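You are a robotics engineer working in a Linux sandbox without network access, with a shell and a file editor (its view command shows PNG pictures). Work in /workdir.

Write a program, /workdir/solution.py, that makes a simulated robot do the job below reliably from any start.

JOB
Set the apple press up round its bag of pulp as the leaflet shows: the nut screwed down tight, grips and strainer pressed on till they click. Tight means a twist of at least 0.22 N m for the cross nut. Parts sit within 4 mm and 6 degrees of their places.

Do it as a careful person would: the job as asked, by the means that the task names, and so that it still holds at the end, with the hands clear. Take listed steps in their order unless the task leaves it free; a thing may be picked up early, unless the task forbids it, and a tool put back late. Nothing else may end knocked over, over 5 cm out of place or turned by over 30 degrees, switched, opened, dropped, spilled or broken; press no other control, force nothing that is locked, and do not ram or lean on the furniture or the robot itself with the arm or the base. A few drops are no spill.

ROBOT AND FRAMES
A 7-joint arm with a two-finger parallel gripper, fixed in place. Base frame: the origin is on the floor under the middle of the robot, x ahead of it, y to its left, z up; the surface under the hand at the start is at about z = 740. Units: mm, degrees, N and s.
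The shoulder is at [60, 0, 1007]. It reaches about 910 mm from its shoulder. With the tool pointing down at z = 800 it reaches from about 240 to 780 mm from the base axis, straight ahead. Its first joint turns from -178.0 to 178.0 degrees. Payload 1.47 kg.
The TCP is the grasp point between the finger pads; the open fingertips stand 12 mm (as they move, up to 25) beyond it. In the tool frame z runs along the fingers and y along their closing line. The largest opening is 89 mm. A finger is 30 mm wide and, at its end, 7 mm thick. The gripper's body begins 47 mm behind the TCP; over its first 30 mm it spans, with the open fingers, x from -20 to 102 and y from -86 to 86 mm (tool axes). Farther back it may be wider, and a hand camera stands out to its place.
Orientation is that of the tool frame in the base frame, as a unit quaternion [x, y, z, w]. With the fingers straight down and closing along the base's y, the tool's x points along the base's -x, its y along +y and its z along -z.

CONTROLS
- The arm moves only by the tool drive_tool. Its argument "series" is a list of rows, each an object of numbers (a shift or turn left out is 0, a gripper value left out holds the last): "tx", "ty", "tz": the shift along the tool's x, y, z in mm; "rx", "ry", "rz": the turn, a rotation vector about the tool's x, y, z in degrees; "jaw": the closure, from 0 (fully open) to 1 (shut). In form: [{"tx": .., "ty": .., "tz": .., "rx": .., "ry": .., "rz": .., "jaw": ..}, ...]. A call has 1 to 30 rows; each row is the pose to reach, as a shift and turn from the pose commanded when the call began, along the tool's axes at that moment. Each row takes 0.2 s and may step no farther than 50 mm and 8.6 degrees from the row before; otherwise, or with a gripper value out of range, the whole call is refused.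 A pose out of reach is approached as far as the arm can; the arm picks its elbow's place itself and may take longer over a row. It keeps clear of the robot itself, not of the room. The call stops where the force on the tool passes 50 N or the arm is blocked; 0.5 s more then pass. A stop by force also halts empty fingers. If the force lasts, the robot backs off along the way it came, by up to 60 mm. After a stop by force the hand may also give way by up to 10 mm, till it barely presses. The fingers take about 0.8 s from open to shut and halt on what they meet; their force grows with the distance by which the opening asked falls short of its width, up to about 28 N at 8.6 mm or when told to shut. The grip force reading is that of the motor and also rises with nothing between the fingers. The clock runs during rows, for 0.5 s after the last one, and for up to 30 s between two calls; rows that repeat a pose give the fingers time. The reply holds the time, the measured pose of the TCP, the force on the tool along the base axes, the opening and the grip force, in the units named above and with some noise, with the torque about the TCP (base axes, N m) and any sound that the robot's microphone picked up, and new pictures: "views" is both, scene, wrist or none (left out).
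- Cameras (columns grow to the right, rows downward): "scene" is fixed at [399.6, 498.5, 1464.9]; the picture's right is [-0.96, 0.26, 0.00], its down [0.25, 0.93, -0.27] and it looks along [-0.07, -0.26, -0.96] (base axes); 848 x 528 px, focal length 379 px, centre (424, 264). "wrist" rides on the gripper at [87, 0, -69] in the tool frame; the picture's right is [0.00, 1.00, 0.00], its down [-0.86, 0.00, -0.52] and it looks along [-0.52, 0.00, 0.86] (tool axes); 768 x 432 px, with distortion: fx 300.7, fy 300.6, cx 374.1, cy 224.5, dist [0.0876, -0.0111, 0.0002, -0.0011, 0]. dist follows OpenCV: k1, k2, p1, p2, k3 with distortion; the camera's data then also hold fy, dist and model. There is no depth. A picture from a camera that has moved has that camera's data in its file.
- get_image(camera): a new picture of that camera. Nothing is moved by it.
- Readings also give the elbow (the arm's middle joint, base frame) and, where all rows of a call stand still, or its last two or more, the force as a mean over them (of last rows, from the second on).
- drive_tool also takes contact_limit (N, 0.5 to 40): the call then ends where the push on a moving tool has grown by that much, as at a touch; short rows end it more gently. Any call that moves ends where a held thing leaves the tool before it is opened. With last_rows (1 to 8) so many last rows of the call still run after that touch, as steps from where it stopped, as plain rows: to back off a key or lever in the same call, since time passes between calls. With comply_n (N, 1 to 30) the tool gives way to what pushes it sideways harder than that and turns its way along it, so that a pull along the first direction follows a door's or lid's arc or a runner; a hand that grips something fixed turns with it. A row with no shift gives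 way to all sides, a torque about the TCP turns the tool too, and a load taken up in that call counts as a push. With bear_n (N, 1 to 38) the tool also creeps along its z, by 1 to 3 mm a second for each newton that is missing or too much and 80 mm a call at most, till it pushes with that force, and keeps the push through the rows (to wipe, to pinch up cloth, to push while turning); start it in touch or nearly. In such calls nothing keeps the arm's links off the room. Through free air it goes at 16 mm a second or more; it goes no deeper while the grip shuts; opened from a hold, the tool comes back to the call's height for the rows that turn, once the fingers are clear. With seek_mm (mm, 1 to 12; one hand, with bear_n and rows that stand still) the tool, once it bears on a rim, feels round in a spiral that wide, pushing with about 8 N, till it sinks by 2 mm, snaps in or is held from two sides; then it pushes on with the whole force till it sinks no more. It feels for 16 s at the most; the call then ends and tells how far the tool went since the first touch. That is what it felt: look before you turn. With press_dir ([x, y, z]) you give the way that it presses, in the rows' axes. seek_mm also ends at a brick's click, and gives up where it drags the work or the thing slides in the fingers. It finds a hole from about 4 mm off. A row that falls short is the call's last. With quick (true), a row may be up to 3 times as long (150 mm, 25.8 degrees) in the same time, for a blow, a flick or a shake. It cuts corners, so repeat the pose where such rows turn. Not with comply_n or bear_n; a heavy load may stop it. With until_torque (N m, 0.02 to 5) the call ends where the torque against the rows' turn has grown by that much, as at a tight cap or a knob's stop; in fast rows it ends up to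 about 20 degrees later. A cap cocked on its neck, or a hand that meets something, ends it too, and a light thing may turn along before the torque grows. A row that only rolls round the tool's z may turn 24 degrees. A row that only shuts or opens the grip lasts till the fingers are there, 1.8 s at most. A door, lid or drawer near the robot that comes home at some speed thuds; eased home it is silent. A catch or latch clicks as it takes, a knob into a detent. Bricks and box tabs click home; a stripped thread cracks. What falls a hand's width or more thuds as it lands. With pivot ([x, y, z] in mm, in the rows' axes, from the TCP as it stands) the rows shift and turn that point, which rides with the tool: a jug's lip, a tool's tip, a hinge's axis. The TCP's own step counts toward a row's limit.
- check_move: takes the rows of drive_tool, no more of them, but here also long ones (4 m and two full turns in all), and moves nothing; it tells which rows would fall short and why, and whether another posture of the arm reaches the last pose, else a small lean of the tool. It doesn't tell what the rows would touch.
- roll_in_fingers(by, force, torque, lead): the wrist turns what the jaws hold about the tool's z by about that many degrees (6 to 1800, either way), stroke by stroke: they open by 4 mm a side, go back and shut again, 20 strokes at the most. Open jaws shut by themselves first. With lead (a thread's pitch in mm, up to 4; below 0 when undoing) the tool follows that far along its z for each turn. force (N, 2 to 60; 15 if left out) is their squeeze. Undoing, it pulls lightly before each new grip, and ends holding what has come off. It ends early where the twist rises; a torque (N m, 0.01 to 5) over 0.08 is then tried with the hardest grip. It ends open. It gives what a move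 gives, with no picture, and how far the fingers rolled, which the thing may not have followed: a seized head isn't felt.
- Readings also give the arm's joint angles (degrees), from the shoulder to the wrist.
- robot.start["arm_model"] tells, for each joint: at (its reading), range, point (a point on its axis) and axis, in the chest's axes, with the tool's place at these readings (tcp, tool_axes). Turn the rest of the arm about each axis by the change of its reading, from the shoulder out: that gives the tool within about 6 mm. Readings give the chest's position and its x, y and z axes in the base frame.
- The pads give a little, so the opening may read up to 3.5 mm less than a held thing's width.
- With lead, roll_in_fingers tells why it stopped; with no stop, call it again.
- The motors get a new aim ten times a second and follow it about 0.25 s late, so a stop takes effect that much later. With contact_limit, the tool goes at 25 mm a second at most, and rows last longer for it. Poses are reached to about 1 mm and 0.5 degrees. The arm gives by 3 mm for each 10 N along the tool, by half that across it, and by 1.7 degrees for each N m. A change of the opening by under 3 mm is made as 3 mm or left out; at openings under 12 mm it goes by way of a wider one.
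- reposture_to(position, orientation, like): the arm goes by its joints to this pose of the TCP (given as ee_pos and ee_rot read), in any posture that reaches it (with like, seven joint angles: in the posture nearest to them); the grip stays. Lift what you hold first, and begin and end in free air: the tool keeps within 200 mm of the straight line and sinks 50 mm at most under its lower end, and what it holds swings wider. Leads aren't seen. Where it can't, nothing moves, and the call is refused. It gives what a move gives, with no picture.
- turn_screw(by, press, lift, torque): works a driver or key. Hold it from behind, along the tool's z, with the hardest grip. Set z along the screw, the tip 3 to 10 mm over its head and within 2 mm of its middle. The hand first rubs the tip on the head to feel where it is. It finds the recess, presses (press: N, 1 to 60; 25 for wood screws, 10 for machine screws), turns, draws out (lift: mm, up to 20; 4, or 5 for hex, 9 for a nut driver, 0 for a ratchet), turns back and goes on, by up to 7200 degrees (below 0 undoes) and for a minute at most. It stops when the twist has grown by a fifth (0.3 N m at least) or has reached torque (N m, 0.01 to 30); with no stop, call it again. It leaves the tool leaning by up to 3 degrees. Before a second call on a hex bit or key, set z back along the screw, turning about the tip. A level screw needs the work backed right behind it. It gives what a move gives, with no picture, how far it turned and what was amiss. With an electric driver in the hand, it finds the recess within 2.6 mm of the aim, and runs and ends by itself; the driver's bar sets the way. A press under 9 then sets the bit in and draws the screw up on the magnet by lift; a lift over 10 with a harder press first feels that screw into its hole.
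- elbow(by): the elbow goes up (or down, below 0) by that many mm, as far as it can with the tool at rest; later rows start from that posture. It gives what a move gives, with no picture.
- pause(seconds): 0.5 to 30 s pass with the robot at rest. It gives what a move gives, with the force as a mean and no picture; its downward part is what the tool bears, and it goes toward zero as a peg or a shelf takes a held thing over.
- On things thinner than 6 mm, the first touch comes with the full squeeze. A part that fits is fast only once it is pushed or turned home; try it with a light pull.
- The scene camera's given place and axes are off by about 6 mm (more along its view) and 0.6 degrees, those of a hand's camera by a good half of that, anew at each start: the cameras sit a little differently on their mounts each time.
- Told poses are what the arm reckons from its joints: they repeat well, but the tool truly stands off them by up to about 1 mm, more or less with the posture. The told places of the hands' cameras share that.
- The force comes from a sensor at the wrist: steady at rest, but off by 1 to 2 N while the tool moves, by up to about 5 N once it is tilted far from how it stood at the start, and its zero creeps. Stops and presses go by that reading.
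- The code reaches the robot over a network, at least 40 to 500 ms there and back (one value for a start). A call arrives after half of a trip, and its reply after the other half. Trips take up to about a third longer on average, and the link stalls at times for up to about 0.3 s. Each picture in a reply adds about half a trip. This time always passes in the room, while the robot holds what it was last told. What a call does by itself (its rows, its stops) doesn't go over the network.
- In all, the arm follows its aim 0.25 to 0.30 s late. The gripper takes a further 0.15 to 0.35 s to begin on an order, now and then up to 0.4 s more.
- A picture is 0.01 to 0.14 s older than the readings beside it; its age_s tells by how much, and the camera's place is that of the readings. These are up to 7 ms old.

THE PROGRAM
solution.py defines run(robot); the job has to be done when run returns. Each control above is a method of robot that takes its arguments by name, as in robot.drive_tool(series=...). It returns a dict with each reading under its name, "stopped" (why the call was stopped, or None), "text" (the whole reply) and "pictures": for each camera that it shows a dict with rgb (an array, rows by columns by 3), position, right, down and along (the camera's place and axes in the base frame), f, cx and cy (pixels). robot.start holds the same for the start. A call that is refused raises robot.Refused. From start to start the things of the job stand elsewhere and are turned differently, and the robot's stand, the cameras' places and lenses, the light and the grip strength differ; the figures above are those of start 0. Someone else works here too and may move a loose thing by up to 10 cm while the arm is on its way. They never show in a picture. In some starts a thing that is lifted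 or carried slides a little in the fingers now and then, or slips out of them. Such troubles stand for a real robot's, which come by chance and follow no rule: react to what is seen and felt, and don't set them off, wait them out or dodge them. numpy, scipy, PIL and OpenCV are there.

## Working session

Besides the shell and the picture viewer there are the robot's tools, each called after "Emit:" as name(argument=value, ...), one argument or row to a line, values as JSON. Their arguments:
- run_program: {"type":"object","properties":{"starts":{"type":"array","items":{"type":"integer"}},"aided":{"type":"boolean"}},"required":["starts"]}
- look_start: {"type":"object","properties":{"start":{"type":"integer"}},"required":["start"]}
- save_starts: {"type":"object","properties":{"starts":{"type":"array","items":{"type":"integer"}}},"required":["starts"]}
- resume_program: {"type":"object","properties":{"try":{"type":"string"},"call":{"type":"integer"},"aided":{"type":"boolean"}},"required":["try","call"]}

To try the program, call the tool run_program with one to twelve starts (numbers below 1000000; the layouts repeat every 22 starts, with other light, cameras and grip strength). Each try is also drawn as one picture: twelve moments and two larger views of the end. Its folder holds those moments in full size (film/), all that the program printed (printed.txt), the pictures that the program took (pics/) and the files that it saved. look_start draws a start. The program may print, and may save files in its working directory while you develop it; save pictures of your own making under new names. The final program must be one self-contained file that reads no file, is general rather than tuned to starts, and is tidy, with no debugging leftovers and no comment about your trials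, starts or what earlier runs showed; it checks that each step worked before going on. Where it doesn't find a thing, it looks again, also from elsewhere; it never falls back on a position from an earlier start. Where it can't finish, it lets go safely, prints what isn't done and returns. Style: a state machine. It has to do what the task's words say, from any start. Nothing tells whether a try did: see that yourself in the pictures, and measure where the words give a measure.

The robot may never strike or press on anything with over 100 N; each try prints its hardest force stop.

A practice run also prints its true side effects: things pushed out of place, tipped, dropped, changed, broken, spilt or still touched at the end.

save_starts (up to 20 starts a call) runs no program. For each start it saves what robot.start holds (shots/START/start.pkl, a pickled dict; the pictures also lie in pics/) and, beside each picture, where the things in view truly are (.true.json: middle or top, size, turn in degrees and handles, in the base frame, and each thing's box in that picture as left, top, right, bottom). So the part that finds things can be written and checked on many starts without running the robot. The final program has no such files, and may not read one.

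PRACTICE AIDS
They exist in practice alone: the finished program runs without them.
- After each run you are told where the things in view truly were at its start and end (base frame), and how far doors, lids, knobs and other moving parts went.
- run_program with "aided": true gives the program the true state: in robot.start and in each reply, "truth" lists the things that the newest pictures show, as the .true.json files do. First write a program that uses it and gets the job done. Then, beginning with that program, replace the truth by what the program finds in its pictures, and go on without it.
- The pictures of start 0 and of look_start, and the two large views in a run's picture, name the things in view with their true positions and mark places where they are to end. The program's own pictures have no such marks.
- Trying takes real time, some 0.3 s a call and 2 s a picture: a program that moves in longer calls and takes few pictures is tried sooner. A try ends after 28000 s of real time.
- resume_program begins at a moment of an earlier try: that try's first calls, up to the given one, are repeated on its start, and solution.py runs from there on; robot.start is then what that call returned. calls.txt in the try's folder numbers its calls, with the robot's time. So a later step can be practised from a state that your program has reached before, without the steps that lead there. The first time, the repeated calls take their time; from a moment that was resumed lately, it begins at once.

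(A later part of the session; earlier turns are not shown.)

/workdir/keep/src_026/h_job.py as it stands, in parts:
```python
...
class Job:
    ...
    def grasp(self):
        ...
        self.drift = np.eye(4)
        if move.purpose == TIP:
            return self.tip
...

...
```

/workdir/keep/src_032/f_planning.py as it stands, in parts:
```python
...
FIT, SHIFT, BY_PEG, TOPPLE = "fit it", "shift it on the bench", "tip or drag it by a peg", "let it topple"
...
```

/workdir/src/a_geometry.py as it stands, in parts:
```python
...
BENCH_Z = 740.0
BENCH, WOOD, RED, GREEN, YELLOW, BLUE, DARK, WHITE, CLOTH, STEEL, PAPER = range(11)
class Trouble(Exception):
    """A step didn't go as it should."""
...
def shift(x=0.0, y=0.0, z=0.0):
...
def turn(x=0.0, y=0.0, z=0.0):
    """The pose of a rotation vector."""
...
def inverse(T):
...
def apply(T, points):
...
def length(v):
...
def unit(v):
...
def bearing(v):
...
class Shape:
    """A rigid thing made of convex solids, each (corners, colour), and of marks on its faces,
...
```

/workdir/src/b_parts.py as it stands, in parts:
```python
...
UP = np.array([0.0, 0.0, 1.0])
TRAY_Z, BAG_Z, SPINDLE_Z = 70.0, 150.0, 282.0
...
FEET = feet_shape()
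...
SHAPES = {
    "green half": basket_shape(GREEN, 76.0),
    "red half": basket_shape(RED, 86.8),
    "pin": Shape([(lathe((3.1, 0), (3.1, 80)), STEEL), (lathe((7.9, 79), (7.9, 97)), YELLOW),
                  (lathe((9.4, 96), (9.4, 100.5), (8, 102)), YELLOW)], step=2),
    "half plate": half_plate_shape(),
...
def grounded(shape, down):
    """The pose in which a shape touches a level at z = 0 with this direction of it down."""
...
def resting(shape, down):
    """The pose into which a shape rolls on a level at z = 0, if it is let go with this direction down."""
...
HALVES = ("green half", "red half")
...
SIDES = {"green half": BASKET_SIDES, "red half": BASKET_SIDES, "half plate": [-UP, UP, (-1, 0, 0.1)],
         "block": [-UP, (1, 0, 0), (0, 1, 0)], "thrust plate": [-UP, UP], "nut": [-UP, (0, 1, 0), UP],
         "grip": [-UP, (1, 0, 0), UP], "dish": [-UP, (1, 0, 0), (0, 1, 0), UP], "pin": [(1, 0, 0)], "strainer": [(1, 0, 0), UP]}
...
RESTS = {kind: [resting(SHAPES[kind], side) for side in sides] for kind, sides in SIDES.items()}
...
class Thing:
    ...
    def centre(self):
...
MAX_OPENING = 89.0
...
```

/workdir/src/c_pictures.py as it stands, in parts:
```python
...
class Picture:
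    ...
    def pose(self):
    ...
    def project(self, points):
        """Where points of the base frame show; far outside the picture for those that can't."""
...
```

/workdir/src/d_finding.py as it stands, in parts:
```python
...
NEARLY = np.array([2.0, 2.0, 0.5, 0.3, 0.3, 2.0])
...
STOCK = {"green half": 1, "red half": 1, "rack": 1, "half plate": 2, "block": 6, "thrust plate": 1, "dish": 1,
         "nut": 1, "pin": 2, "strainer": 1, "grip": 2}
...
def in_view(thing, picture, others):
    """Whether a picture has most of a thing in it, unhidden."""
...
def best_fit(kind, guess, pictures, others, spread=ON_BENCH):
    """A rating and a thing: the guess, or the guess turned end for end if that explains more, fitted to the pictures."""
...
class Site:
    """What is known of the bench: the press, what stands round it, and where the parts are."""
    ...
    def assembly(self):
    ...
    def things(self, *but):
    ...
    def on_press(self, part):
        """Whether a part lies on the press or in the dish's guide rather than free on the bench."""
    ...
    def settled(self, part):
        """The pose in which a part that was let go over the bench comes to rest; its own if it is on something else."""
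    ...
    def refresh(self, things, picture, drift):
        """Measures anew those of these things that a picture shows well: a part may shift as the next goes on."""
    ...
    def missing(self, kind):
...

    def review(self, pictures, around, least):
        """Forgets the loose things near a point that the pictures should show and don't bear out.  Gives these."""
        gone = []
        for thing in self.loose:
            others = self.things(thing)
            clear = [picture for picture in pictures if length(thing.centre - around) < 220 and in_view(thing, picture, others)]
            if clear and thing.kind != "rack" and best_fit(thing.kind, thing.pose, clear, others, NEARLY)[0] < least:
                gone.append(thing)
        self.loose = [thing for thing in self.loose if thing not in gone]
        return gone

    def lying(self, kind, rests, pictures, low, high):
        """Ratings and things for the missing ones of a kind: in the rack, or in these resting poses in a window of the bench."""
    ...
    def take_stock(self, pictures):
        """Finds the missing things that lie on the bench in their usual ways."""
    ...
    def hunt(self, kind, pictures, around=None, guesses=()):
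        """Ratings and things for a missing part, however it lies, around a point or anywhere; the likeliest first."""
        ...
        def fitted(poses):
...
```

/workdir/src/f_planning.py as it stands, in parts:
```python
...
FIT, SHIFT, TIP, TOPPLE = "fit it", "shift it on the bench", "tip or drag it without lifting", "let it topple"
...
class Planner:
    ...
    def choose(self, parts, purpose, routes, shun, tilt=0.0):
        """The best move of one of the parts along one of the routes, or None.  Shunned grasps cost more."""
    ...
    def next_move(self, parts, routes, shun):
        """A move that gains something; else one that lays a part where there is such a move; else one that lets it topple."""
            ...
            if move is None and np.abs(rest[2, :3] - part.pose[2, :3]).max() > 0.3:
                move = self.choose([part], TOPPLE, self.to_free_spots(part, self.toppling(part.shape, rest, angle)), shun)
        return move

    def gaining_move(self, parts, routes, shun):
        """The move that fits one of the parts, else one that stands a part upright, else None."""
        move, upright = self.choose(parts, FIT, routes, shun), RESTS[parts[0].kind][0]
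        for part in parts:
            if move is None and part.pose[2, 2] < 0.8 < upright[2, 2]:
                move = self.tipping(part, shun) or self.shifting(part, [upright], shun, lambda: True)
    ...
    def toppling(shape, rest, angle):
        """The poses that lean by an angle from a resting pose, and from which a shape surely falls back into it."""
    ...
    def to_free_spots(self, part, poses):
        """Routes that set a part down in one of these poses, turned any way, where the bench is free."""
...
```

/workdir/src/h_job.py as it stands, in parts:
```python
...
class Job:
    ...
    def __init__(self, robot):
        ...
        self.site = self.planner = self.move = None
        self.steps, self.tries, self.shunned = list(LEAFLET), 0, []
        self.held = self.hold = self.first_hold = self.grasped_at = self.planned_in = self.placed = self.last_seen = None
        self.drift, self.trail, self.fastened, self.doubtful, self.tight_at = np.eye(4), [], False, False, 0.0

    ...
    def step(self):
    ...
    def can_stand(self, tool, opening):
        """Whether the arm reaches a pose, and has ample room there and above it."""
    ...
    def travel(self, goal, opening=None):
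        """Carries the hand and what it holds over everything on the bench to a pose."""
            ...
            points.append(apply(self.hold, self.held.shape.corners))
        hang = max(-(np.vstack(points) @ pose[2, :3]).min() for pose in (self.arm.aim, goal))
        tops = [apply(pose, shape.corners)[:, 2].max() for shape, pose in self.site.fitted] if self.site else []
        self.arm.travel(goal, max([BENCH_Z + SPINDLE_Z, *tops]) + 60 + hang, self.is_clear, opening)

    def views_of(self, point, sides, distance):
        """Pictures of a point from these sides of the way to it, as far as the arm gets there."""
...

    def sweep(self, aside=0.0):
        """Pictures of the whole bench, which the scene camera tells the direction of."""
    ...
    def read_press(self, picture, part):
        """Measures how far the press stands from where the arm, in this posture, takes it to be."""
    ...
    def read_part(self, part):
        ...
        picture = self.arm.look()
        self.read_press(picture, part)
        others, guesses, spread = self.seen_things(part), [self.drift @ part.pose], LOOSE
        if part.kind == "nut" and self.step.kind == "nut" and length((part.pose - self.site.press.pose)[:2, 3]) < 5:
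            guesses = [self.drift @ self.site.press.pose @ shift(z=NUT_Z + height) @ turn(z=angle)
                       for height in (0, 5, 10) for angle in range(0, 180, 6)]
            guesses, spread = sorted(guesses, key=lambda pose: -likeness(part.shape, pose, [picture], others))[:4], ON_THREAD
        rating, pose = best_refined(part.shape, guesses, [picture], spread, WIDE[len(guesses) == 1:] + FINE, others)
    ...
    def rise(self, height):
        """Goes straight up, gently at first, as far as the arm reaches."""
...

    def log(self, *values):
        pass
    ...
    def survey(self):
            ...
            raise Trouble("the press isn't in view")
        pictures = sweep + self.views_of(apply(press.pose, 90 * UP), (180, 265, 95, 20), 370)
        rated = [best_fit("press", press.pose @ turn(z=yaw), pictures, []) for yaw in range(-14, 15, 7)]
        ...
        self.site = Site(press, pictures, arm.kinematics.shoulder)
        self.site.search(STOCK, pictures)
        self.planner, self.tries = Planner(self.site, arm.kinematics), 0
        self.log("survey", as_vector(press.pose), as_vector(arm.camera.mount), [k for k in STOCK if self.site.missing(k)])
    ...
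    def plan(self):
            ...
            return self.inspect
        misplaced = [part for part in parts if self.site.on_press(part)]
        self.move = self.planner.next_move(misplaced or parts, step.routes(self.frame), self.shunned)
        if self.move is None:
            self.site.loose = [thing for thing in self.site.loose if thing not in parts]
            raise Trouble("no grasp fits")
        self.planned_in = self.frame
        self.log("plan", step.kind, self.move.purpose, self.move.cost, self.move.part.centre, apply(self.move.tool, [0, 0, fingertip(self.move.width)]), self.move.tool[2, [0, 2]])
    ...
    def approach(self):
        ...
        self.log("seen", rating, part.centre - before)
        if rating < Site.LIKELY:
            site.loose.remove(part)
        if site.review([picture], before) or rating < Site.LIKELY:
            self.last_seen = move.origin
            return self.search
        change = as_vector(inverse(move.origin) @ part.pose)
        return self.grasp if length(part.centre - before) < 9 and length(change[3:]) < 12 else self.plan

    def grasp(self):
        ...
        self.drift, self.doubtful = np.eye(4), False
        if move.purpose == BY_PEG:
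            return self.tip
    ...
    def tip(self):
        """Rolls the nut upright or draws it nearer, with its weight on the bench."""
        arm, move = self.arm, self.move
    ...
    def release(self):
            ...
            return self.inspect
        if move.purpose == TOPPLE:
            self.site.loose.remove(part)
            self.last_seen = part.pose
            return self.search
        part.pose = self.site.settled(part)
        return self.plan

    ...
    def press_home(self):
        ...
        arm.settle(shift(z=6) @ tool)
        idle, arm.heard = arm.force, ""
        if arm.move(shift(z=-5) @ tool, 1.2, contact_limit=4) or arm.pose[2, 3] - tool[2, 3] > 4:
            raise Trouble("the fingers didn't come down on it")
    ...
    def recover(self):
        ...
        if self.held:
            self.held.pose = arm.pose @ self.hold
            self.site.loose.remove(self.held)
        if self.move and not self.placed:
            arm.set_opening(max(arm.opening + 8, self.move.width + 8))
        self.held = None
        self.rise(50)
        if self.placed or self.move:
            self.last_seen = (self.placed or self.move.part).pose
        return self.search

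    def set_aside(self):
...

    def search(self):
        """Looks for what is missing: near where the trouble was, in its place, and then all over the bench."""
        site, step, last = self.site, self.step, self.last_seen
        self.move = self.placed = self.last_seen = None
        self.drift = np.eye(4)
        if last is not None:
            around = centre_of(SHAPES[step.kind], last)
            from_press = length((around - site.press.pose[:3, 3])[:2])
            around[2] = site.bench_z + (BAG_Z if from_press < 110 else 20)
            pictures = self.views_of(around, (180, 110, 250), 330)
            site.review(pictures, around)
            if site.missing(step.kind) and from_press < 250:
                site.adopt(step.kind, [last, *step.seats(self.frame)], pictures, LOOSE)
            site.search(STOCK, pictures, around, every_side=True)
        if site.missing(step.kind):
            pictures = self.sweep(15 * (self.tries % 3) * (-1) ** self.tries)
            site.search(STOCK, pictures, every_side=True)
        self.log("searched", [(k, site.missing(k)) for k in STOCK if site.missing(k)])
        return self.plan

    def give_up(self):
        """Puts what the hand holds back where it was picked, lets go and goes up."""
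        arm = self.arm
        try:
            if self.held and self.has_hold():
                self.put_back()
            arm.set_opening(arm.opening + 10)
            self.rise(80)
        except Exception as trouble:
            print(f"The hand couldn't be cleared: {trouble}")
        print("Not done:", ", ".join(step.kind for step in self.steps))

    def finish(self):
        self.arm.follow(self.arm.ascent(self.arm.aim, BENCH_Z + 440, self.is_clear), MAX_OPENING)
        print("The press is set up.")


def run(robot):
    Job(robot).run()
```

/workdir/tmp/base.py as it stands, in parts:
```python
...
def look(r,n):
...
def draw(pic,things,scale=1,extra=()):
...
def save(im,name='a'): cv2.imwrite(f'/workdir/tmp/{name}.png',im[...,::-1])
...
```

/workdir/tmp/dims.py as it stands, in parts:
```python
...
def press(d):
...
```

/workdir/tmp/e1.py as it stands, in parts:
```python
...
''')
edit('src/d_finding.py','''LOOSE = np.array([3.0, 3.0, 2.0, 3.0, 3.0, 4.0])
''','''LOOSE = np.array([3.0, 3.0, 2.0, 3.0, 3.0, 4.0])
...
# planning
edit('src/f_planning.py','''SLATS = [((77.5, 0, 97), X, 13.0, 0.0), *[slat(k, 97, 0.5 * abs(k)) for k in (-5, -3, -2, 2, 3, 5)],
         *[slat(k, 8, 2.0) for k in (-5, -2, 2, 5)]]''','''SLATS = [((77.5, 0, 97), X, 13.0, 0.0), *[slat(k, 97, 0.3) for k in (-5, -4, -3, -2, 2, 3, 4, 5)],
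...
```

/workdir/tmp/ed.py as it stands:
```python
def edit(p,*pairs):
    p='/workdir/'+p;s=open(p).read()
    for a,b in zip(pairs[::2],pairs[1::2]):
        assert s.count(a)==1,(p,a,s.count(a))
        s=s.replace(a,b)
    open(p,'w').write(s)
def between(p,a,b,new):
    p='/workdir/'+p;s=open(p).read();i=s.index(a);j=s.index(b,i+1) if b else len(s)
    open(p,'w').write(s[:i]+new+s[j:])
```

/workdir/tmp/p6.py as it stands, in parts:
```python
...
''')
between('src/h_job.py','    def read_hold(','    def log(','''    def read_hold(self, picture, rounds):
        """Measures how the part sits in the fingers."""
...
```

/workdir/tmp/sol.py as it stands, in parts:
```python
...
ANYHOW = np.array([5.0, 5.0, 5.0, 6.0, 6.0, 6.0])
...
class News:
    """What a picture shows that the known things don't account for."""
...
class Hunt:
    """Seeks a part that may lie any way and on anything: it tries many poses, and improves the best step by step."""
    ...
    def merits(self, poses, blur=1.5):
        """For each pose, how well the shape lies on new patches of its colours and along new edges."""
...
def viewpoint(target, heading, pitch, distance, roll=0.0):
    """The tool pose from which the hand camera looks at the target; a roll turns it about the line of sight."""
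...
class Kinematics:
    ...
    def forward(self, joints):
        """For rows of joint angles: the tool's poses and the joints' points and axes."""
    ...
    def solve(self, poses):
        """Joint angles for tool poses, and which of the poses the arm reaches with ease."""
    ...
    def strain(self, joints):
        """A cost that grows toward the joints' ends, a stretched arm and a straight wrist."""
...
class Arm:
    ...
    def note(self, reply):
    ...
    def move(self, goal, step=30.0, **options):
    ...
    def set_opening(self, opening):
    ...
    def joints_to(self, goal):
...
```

```bash
cd /workdir/tmp && cat > e2.py <<'E'
from ed import *
edit('src/f_planning.py','''                move = self.choose([part], TOPPLE, self.to_free_spots(part, self.toppling(part.shape, rest, angle)), shun)
        return move
''','''                move = self.choose([part], TOPPLE, self.to_free_spots(part, self.toppling(part.shape, rest, angle)), shun)
        return move or self.clearing(parts[0], shun)

    def clearing(self, part, shun):
        """A move that lays a part on a free spot of the bench, in any way; None if there is no grasp."""
        poses = [*RESTS[part.kind], grounded(part.shape, -part.pose[2, :3])]
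        return next(filter(None, (self.choose([part], SHIFT, self.to_free_spots(part, [pose]), shun) for pose in poses)), None)
''')
edit('src/h_job.py','move.purpose == BY_PEG','move.purpose == TIP',
'''        self.steps, self.tries, self.shunned = list(LEAFLET), 0, []
        self.held = self.hold = self.first_hold = self.grasped_at = self.planned_in = self.placed = self.last_seen = None
''','''        self.steps, self.tries, self.shunned, self.lost = list(LEAFLET), 0, [], []
        self.held = self.hold = self.first_hold = self.grasped_at = self.planned_in = self.placed = None
''',
'''        hang = max(-(np.vstack(points) @ pose[2, :3]).min() for pose in (self.arm.aim, goal))
        tops = [apply(pose, shape.corners)[:, 2].max() for shape, pose in self.site.fitted] if self.site else []
        self.arm.travel(goal, max([BENCH_Z + SPINDLE_Z, *tops]) + 60 + hang, self.is_clear, opening)
''','''        way = self.arm.kinematics.forward(np.linspace(*self.arm.joints_to(goal), 15))[0]
        hang = max(-(np.vstack(points) @ pose[2, :3]).min() for pose in (self.arm.aim, *way, goal))
        self.arm.travel(goal, max(BENCH_Z + SPINDLE_Z, self.site.top if self.site else 0) + 60 + hang, self.is_clear, opening)
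''',
'''self.views_of(apply(press.pose, 90 * UP), (180, 265, 95, 20), 370)''','''self.views_of(apply(press.pose, 90 * UP), 370, (0,))''',
'self.site.search(STOCK, pictures)\n','self.site.take_stock(pictures)\n',
'''        self.read_press(picture, part)
        others, guesses''','''        self.read_press(picture, part)
        if part.kind == "grip" and self.placed:
            on_nut = inverse(self.frame) @ part.pose
            self.site.refresh([self.site.assembly[NUT]], picture, self.drift)
            part.pose = self.frame @ on_nut
        others, guesses''',
'''        idle, arm.heard = arm.force, ""
''','''        idle = arm.force
''',
'''        misplaced = [part for part in parts if self.site.on_press(part)]
        self.move = self.planner.next_move(misplaced or parts, step.routes(self.frame), self.shunned)
        if self.move is None:
            self.site.loose = [thing for thing in self.site.loose if thing not in parts]
            raise Trouble("no grasp fits")
''','''        strays = sorted(filter(self.site.on_press, self.site.loose), key=lambda part: -part.centre[2])
        if strays[1:] or strays and strays[0].kind != step.kind:
            self.move = self.planner.clearing(strays[0], self.shunned)
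        else:
            self.move = self.planner.next_move(strays or parts, step.routes(self.frame), self.shunned)
        if self.move is None:
            self.forget(*strays[:1] or parts)
            raise Trouble("no grasp fits")
''',
'''        if rating < Site.LIKELY:
            site.loose.remove(part)
        if site.review([picture], before) or rating < Site.LIKELY:
            self.last_seen = move.origin
            return self.search
''','''        if rating < Site.LIKELY:
            part.pose = move.origin
            self.forget(part)
        self.forget(*site.review([picture], before, 0.25))
        if self.lost:
            return self.search
''',
'"""Rolls the nut upright or draws it nearer, with its weight on the bench."""','"""Rolls a part upright or draws it nearer, with its weight on the bench."""',
'''        if move.purpose == TOPPLE:
            self.site.loose.remove(part)
            self.last_seen = part.pose
            return self.search
        part.pose = self.site.settled(part)
''','''        if move.purpose == TOPPLE or self.doubtful or part.kind in HALVES and part.pose[2, 2] < 0.9:
            self.forget(part)
            return self.search
        part.pose = self.site.settled(part)
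''',
'''            site.loose.remove(part)
            raise Trouble("it isn't seen in its place")''','''            self.forget(part)
            raise Trouble("it isn't seen in its place")''',
'''    def log(self, *values):''','''    def forget(self, *parts):
        """Has parts searched for, beginning where they were last."""
        self.lost += [part for part in parts if part in self.site.loose]
        self.site.loose = [thing for thing in self.site.loose if thing not in parts]

    def log(self, *values):''',
'''            self.held.pose = arm.pose @ self.hold
            self.site.loose.remove(self.held)
        if self.move and not self.placed:
            arm.set_opening(max(arm.opening + 8, self.move.width + 8))
        self.held = None
        self.rise(50)
        if self.placed or self.move:
            self.last_seen = (self.placed or self.move.part).pose
        return self.search
''','''            self.held.pose = arm.pose @ self.hold
            self.shaken |= length((self.held.centre - self.site.press.centre)[:2]) < 220
        if self.move and not self.placed:
            self.forget(self.move.part)
            arm.set_opening(max(arm.opening + 8, self.move.width + 8))
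        self.held = None
        self.rise(50)
        return self.search
''',
'self.fastened, self.doubtful, self.tight_at = np.eye(4), [], False, False, 0.0','self.tight_at = np.eye(4), [], 0.0\n        self.fastened = self.doubtful = self.shaken = False')
between('src/h_job.py','    def views_of(','    def sweep(','''    def views_of(self, point, distance, rolls=range(-180, 180, 30)):
        """Pictures of a point from above and from three sides, as far as the arm gets there."""
        pictures, way, kinematics = [], bearing(point - self.arm.kinematics.shoulder), self.arm.kinematics
        for side, pitches in ((180, (31, 15, 40)), *[(side, (0, 15, 40, 52)) for side in (265, 95, 20)]):
            choices = list(itertools.product(pitches, rolls))
            views = np.array([viewpoint(point, way + side, pitch, distance, roll) for pitch, roll in choices])
            costs = kinematics.strain(kinematics.solve(views)[0]) + [2 * pitches.index(pitch) + abs(roll) / 180 for pitch, roll in choices]
            view = next((view for view in views[np.argsort(costs)] if self.can_stand(view, MAX_OPENING)), None)
            if view is not None:
                self.travel(view, MAX_OPENING)
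                pictures.append(self.arm.look())
        return pictures

''')
between('src/h_job.py','    def search(self):','    def give_up(','''    def search(self):
        """Looks closely for what is missing: round where the trouble was, then where there is a hint of it.
        After a fall near the press, the last parts that were laid on it have to be inspected again."""
        site, visited = self.site, []
        spots = [part.centre for part in [*self.lost, self.placed] if part][:1]
        self.move, self.placed, self.drift = None, None, np.eye(4)
        while len(visited) < 4 and (spots or site.missing(self.step.kind)):
            visited.append(spots.pop(0) if spots else self.hint(visited))
            spots += self.look_round(visited[-1])
            spots = [spot for spot in spots if all(length((spot - old)[:2]) > 100 for old in visited)]
        for _ in range(2 * self.shaken):
            if site.fitted and not LEAFLET[len(site.fitted) - 1].proud:
                site.loose.append(site.fitted.pop())
        self.steps, self.lost, self.shaken = LEAFLET[len(site.fitted):], [], False
        self.log("searched", [(k, site.missing(k)) for k in STOCK if site.missing(k)])
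        return self.plan

    def hint(self, visited):
        """The likeliest spot for the missing part, by pictures of the whole bench, that hasn't been visited."""
        site = self.site
        found = site.hunt(self.step.kind, self.sweep(15 * ((self.tries + len(visited)) % 3 - 1)))
        self.log("hint", *[f"{thing.centre.round()} {thing.note.round(2)}" for _, thing in found[:3]])
        spots = [thing.centre for rating, thing in found if rating > Site.LIKELY] + [site.press.centre] + [thing.centre for _, thing in found]
        return next((spot for spot in spots if all(length((spot - old)[:2]) > 100 for old in visited)), site.press.centre)

    def look_round(self, spot):
        """Takes in the missing parts that close pictures show round a spot.  Gives the spots of those too far to be sure of."""
        site, further = self.site, []
        over_press = length((spot - site.press.centre)[:2]) < 110
        spot = np.r_[spot[:2], site.top - 30 if over_press else site.bench_z + 20]
        pictures = self.views_of(spot, 330)
        self.forget(*site.review(pictures, spot, 0.35))
        for kind in [kind for kind in STOCK for _ in range(site.missing(kind)) if pictures]:
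            guesses = [part.pose for part in self.lost if part.kind == kind] + self.step.seats(self.frame) * (over_press and kind == self.step.kind)
            found = site.hunt(kind, pictures, spot, guesses)
            self.log("hunt", kind, spot, *[f"{thing.centre.round()} {thing.pose[2, :3].round(2)} {thing.note.round(2)}" for _, thing in found[:2]])
            if found and found[0][0] > Site.LIKELY:
                part = found[0][1]
                if length((part.centre - spot)[:2]) > 170:
                    further.append(part.centre)
                else:
                    site.loose.append(part)
        return further

''')
between('src/d_finding.py','    def review(self, pictures, around, least):','    def lying(','''    def review(self, pictures, around, least):
        """The loose things near a point that the pictures should show and don't bear out."""
        gone = []
        for thing in self.loose:
            others = self.things(thing)
            clear = [picture for picture in pictures if length(thing.centre - around) < 220 and in_view(thing, picture, others)]
            if clear and thing.kind != "rack" and best_fit(thing.kind, thing.pose, clear, others, NEARLY)[0] < least:
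                gone.append(thing)
        return gone

''')
E
python3 e2.py && cat > th.py <<'E'
from base import *
def th(r,ns,kind,around,show=False):
    ds=[look(r,n) for n in ns];site=ds[0]['site'];pics=[d['pic'] for d in ds]
    site.fixtures=[(Shape([(c,PAPER) for c,_ in sh.solids],step=12) if sh is not FEET else sh,T) for sh,T in site.fixtures]
    t=time.time();found=site.hunt(kind,pics,None if around is None else np.r_[around,760.])
    print(r,kind,'t %.0f'%(time.time()-t))
    seen=[]
    for _,th in found:
        if all(length(th.centre-o.centre)>3 or np.abs(th.pose[2,:3]-o.pose[2,:3]).max()>.1 for o in seen) and len(seen)<4:
            seen.append(th);print('   ',th.centre,th.pose[2,:3],th.note)
    if show: save(np.vstack([np.hstack([draw(p,[]),draw(p,[found[0][1]])]) for p in pics[:4]]))
    return found
if __name__=='__main__':
    th('032_start78',(252,255,258),'half plate',(517,446))
    th('032_start78',(296,299,302),'half plate',(517,446))
    th('032_start78',(262,265,268,271,274),'half plate',None)
    th('032_start79',(114,118,122),'pin',(282,490))
    th('032_start79',(127,130,133,136,139),'pin',None)
    th('032_start89',(78,82,86),'red half',(200,450))
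    th('032_start89',(91,94,97,100,103),'red half',None)
E
OMP_NUM_THREADS=1 python3 th.py
```

```text
032_start78 half plate t 18
    [466.43 361.93 934.13] [-0.    0.01  1.  ] [280.67   0.63 825.59   0.73 174.95   0.02]
    [465.84 362.11 912.41] [ 0.02  0.   -1.  ] [132.75   0.62 430.54   0.77 153.72   0.  ]
    [457.23 360.06 905.06] [ 0.03 -0.1  -0.99] [ 22.51   0.36 229.56   0.54 141.04   0.  ]
    [427.22 333.24 905.08] [-0.46 -0.87 -0.19] [ 15.76   0.33 195.69   0.56 108.57   0.  ]
032_start78 half plate t 16
    [288.02 562.21 782.32] [-0.95  0.22  0.21] [ 44.23   0.48 242.84   0.73   1.27   0.  ]
    [287.01 578.59 781.1 ] [-0.83  0.52  0.2 ] [ 33.62   0.42 235.69   0.78  -4.48   0.  ]
    [286.34 565.49 781.44] [-0.95  0.24  0.19] [ 30.96   0.43 212.16   0.67   0.49   0.  ]
    [291.77 545.59 793.65] [-0.69  0.65  0.31] [ 28.93   0.4  222.86   0.83   2.97   0.  ]
032_start78 half plate t 20
    [465.46 362.05 933.4 ] [-0.    0.01  1.  ] [311.76   0.67 985.36   0.51 174.56   0.  ]
    [465.24 362.08 911.31] [ 0.   -0.01 -1.  ] [116.57   0.61 537.2    0.39 152.65   0.  ]
    [457.26 373.31 920.92] [ 0.92 -0.39  0.04] [ 11.34   0.3  271.68   0.27 117.01   0.  ]
    [467.92 355.7  939.88] [0.88 0.07 0.47] [  7.45   0.24 292.54   0.25 153.57   0.  ]
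032_start79 pin t 13
    [177.91 347.74 746.95] [-0.71  0.71  0.07] [ 65.86   0.74 151.17   0.77   0.74   0.  ]
    [177.89 347.82 746.83] [-0.97  0.23  0.07] [ 65.14   0.74 150.12   0.73   0.71   0.  ]
    [177.91 348.56 748.06] [ 0.46 -0.88  0.09] [ 60.95   0.72 146.95   0.82   0.85   0.  ]
    [178.25 348.48 747.81] [0.35 0.93 0.06] [ 60.39   0.71 147.91   0.75   1.76   0.  ]
032_start79 pin t 14
    [178.33 347.89 749.28] [0.36 0.93 0.09] [121.16   0.73 281.87   0.67   2.3    0.  ]
    [177.72 348.3  750.61] [-0.92 -0.38  0.05] [111.38   0.72 277.82   0.57   4.02   0.  ]
    [177.88 347.83 748.58] [ 0.78 -0.62  0.06] [ 99.46   0.73 278.96   0.47   2.63   0.  ]
    [178.15 348.89 756.47] [0.46 0.85 0.26] [ 83.65   0.61 279.29   0.68   1.01   0.  ]
032_start89 red half t 31
    [187.73 239.42 787.27] [-0.98 -0.2   0.  ] [233.21   0.64 722.35   0.67   0.38   0.  ]
    [187.67 238.97 788.77] [-0.98  0.22 -0.01] [ 87.03   0.5  477.45   0.54   1.49   0.  ]
    [196.18 242.29 793.34] [-0.86 -0.5   0.01] [ 47.13   0.42 379.67   0.51   1.91   0.  ]
    [184.49 237.5  790.54] [-0.99 -0.15  0.02] [ 28.33   0.35 322.83   0.51   3.45   0.  ]
032_start89 red half t 43
    [188.04 238.95 787.33] [-0.98  0.2  -0.  ] [ 702.76    0.71 1756.8     0.69    0.49    0.  ]
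    [178.29 232.97 786.91] [-1.   -0.07 -0.02] [ 572.43    0.67 1607.08    0.65    0.37    0.  ]
    [185.66 237.81 788.27] [-0.99 -0.17  0.02] [ 455.63    0.65 1361.84    0.72    1.25    0.  ]
    [204.66 248.33 797.92] [-0.71 -0.7   0.  ] [ 389.7     0.57 1481.1     0.82    0.61    0.  ]
```

```bash
cd /workdir/tmp && OMP_NUM_THREADS=1 python3 -c "
from th import *
th('032_start78',(296,302,309),'half plate',(300,540),True)"
```

```text
032_start78 half plate t 19
    [301.43 578.16 790.93] [ 0.51  0.53 -0.68] [ 53.38   0.46 311.16   1.12  -4.23   0.  ]
    [283.7  572.22 760.61] [ 0.65 -0.   -0.76] [ 45.24   0.39 331.52   0.71  -0.14   0.02]
    [300.62 581.31 794.05] [-0.53 -0.62 -0.58] [ 38.75   0.4  307.34   1.21   4.02   0.  ]
    [286.5  577.32 783.79] [-0.83  0.54  0.16] [ 37.78   0.4  292.72   0.99  -1.72   0.  ]
```

View /workdir/tmp/a.png

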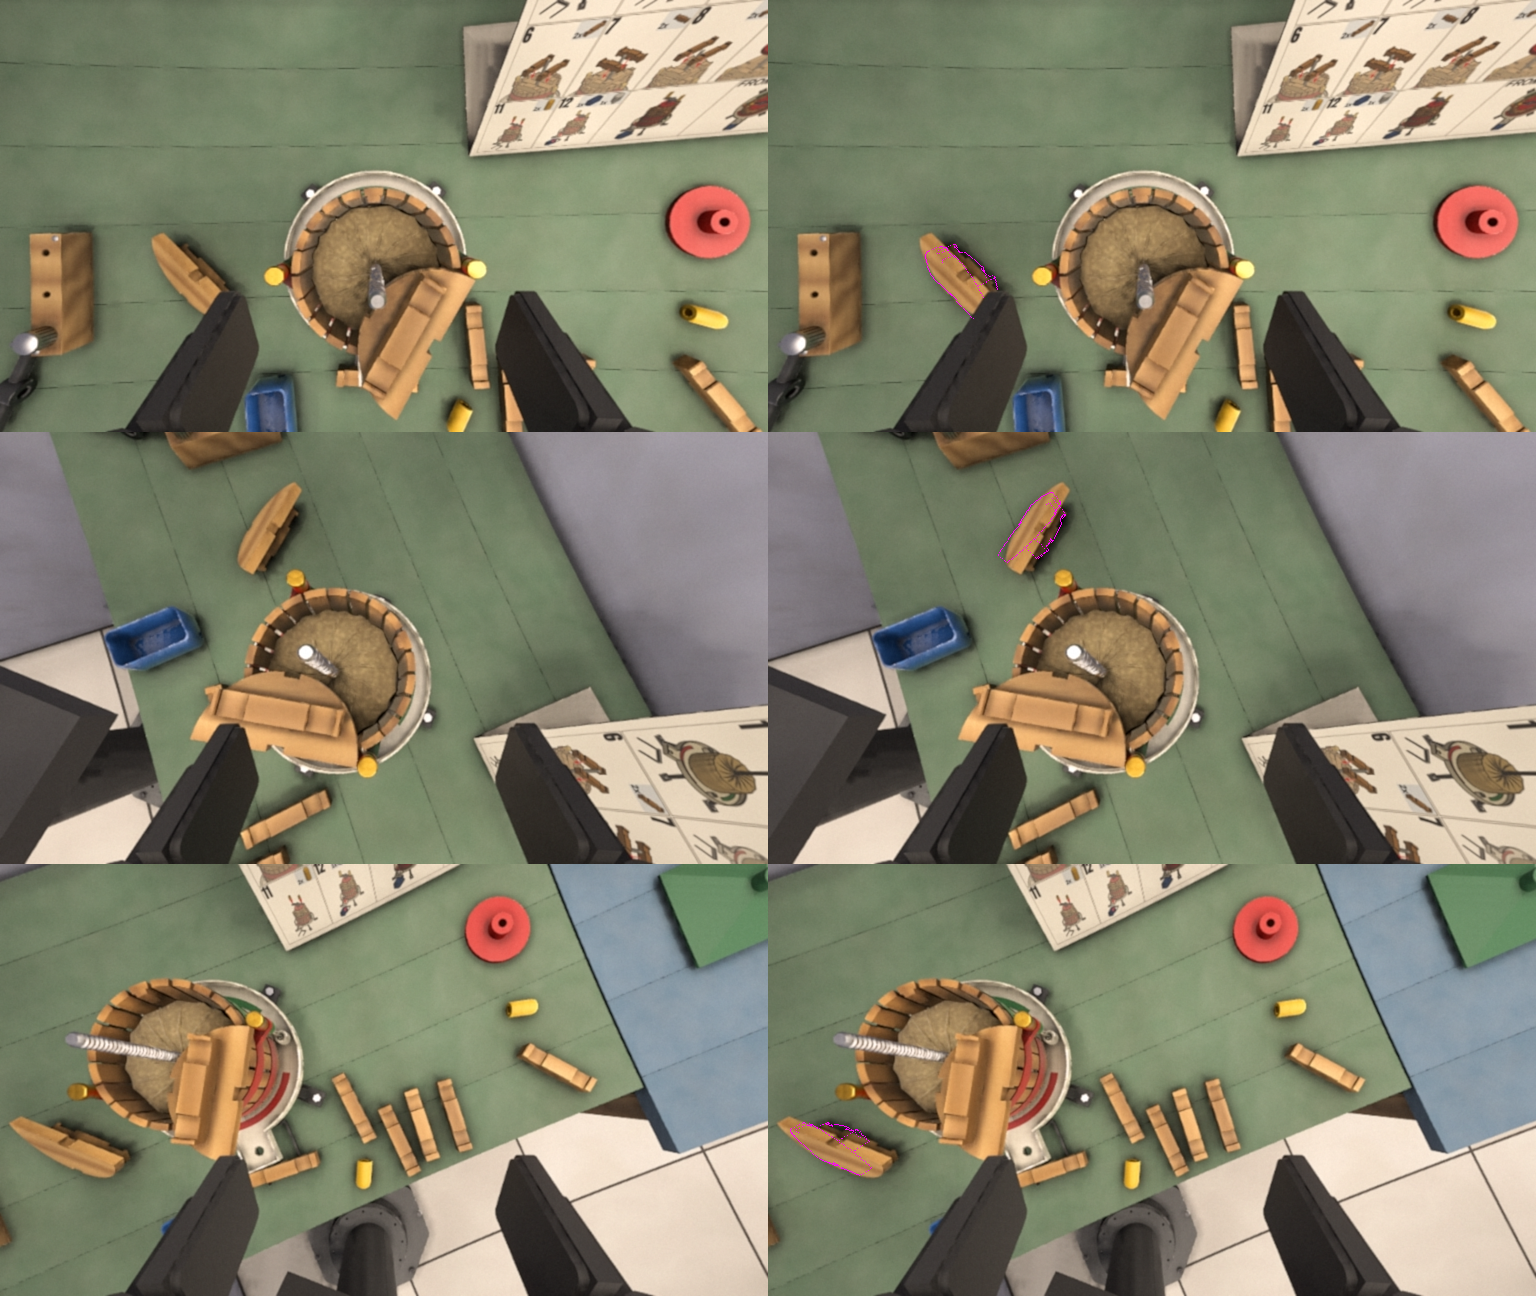

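```bash
cd /workdir/tmp && OMP_NUM_THREADS=1 python3 -c "
from th import *
for r in RESTS['half plate']: print(r[2])
ds=[look('032_start78',n) for n in (296,302,309,312,315)];site=ds[0]['site'];pics=[d['pic'] for d in ds];known=site.things()
H=Hunt('half plate',[News(p,known,site.bench_z) for p in pics[:3]])
out=[]
for rest in RESTS['half plate']:
  P=np.array([shift(x,y,site.bench_z)@turn(z=a)@rest for x in range(250,320,4) for y in range(540,610,4) for a in range(0,360,6)])
  m=H.merits(P,3);k=m.argmax();r,t=best_fit('half plate',P[k],pics,known,ANYHOW);print(m[k],r,t.centre,t.pose[2],H.merits(t.pose[None]));out.append(t)
def cut(p,ts):
    c=p.project(out[1].centre).astype(int).clip([70,70],[698,362]);return draw(p,ts,3)[(c[1]-70)*3:(c[1]+70)*3,(c[0]-70)*3:(c[0]+70)*3]
save(np.vstack([np.hstack([cut(p,ts) for p in pics[:4]]) for ts in ([],out[1:2],out[2:3])]))
"
```

```text
[0. 0. 1. 0.]
[-0.  0. -1. 36.]
[ 1.  -0.  -0.  -0.9]
0.47031173729577774 0.24656169123019597 [280.69 596.49 763.08] [  0.3    0.01   0.95 734.61] [0.43]
0.5714262602854507 0.4342371747530842 [274.17 573.49 764.61] [ -0.07   0.06  -1.   785.16] [0.53]
0.6051518078361579 0.28541391996338245 [284.35 582.17 782.22] [  0.99   0.13   0.02 744.73] [0.59]
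```

View /workdir/tmp/a.png

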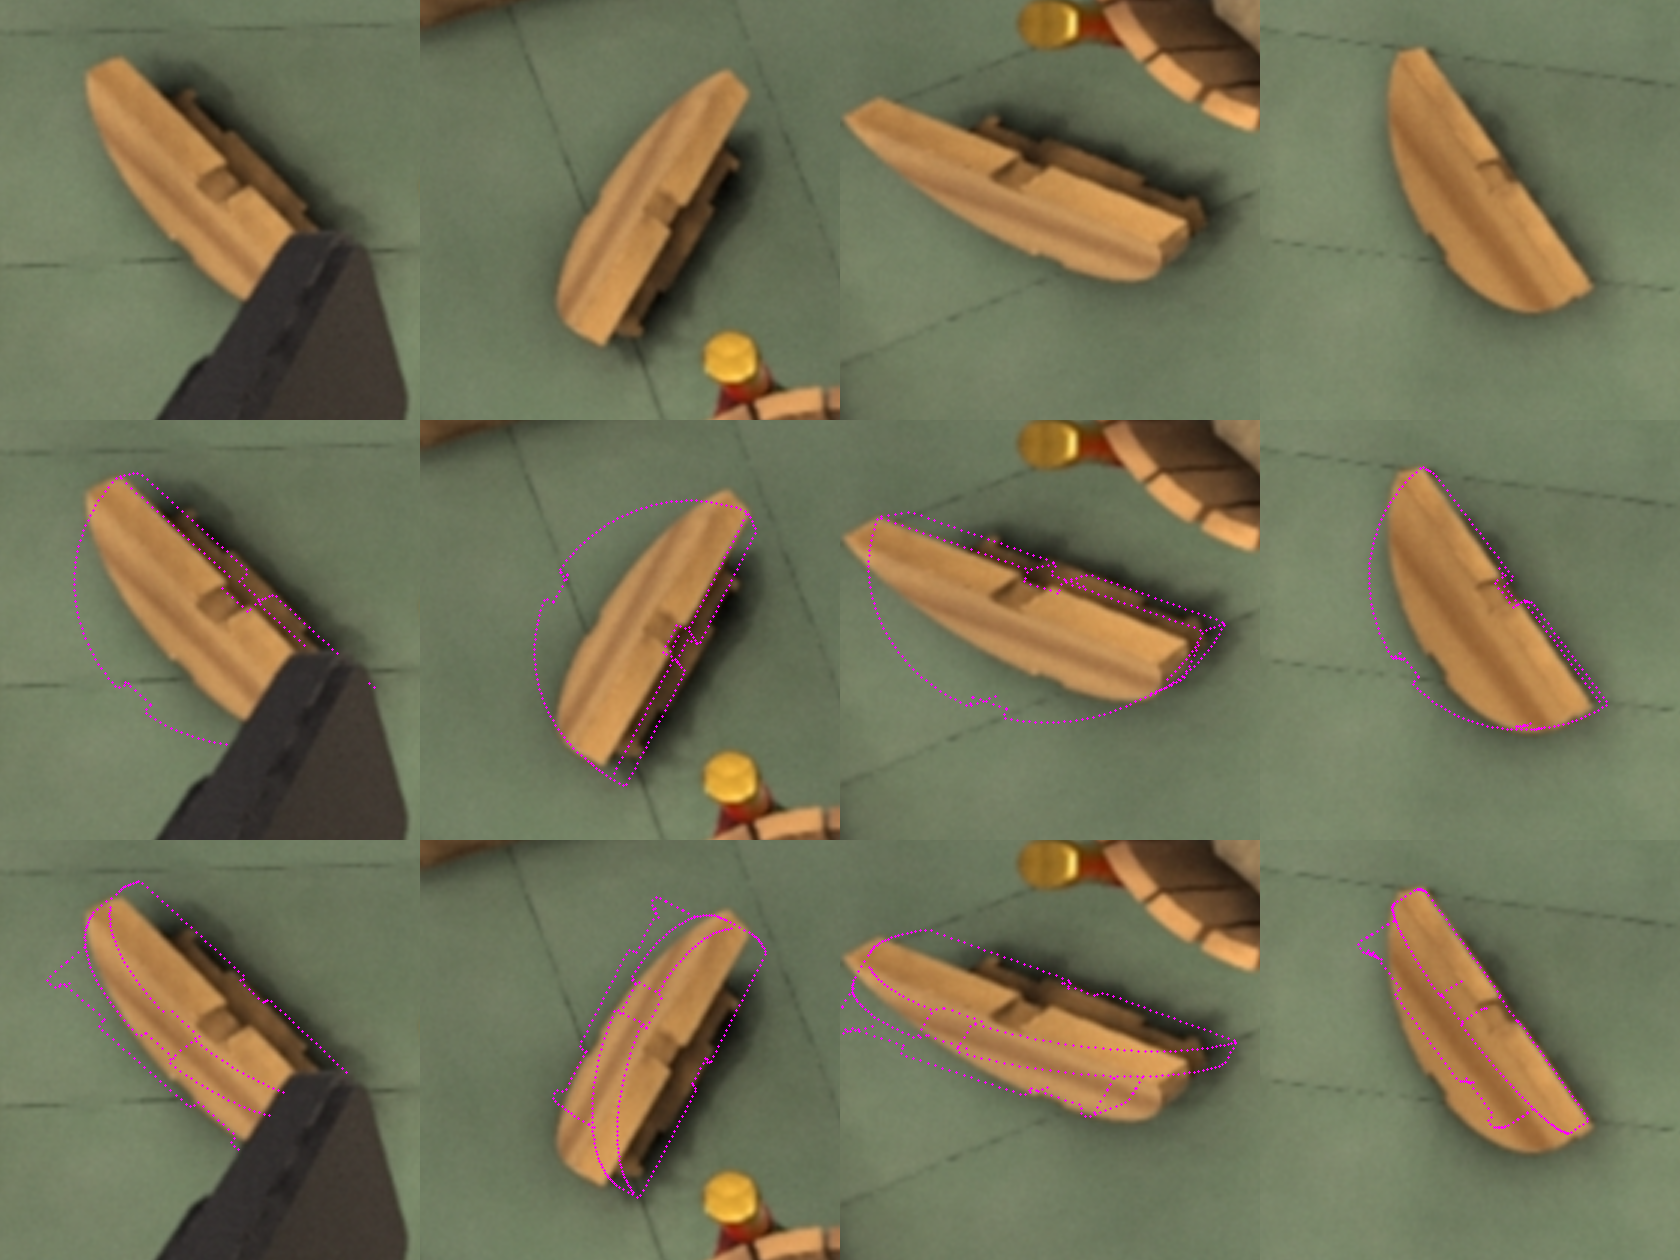

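```bash
cd /workdir/tmp && OMP_NUM_THREADS=1 python3 - <<'E'
from base import *
rng=np.random.default_rng(0)
for kind in SIDES:
    S=SHAPES[kind];D=unit(rng.normal(size=(300,3)));out=[]
    for d in D:
        T=resting(S,d);T=resting(S,-T[2,:3]);dn=-T[2,:3]
        key=np.array([np.hypot(*dn[:2]),0,dn[2]]) if kind in('pin','grip','strainer','thrust plate') else np.abs(dn) if kind=='block' else np.r_[np.abs(dn[:2]),dn[2]] if kind in('nut','dish') else dn*[1,np.sign(dn[1]+1e-9),1]
        for o in out:
            if length(o[0]-key)<0.1: o[1]+=1;break
        else: out.append([key,1])
    print(kind,[(o[0].round(2).tolist(),round(o[1]/3)) for o in sorted(out,key=lambda o:-o[1])])
    print('    have',[(-r[2,:3]).round(2).tolist() for r in RESTS[kind]])
E
```

```text
green half [([1.0, 0.05, 0.0], 48), ([-0.99, -0.0, -0.16], 16), ([0.0, -0.0, 1.0], 14), ([-0.0, -0.0, -1.0], 13), ([-0.94, -0.0, 0.34], 9)]
    have [[-0.0, -0.0, -1.0], [1.0, -0.05, 0.0], [-0.99, -0.0, -0.16], [0.0, -0.0, 1.0]]
red half [([1.0, 0.05, 0.0], 44), ([-0.99, -0.0, -0.14], 19), ([-0.0, -0.0, -1.0], 17), ([0.0, -0.0, 1.0], 15), ([-0.87, -0.0, 0.5], 5)]
    have [[-0.0, -0.0, -1.0], [1.0, -0.05, 0.0], [-0.99, -0.0, -0.14], [0.0, -0.0, 1.0]]
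half plate [([-0.0, -0.0, -1.0], 39), ([0.67, -0.0, 0.74], 23), ([-0.65, 0.0, 0.76], 16), ([0.0, -0.0, 1.0], 14), ([-1.0, 0.0, 0.0], 9)]
    have [[-0.0, -0.0, -1.0], [0.0, -0.0, 1.0], [-1.0, 0.0, 0.0]]
block [([0.0, 1.0, 0.0], 50), ([0.0, 0.0, 1.0], 48), ([1.0, 0.0, 0.0], 2)]
    have [[-0.0, -0.0, -1.0], [1.0, -0.0, -0.0], [-0.0, 1.0, -0.0]]
thrust plate [([0.0, 0.0, 1.0], 50), ([0.0, 0.0, -1.0], 42), ([1.0, 0.0, -0.0], 8)]
    have [[-0.0, -0.0, -1.0], [0.0, -0.0, 1.0]]
nut [([0.0, 1.0, -0.0], 64), ([0.0, 0.0, -1.0], 26), ([0.0, 0.0, 1.0], 9), ([1.0, 0.0, -0.0], 1)]
    have [[-0.0, -0.0, -1.0], [-0.0, 1.0, -0.0], [0.0, -0.0, 1.0]]
grip [([1.0, 0.0, 0.0], 92), ([0.0, 0.0, -1.0], 5), ([0.0, 0.0, 1.0], 3)]
    have [[-0.0, -0.0, -1.0], [1.0, -0.0, -0.0], [0.0, -0.0, 1.0]]
dish [([0.0, 1.0, -0.0], 34), ([0.0, 0.0, -1.0], 33), ([0.0, 0.0, 1.0], 21), ([1.0, 0.0, -0.0], 10), ([0.0, 0.71, 0.71], 2)]
    have [[-0.0, -0.0, -1.0], [1.0, -0.0, -0.0], [-0.0, 1.0, -0.0], [0.0, -0.0, 1.0]]
pin [([1.0, 0.0, -0.06], 97), ([0.0, 0.0, 1.0], 3)]
    have [[1.0, -0.0, -0.06]]
strainer [([1.0, 0.0, 0.0], 82), ([0.62, 0.0, 0.79], 12), ([0.0, 0.0, 1.0], 4), ([0.0, 0.0, -1.0], 2)]
    have [[1.0, -0.0, -0.0], [0.0, -0.0, 1.0]]
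```

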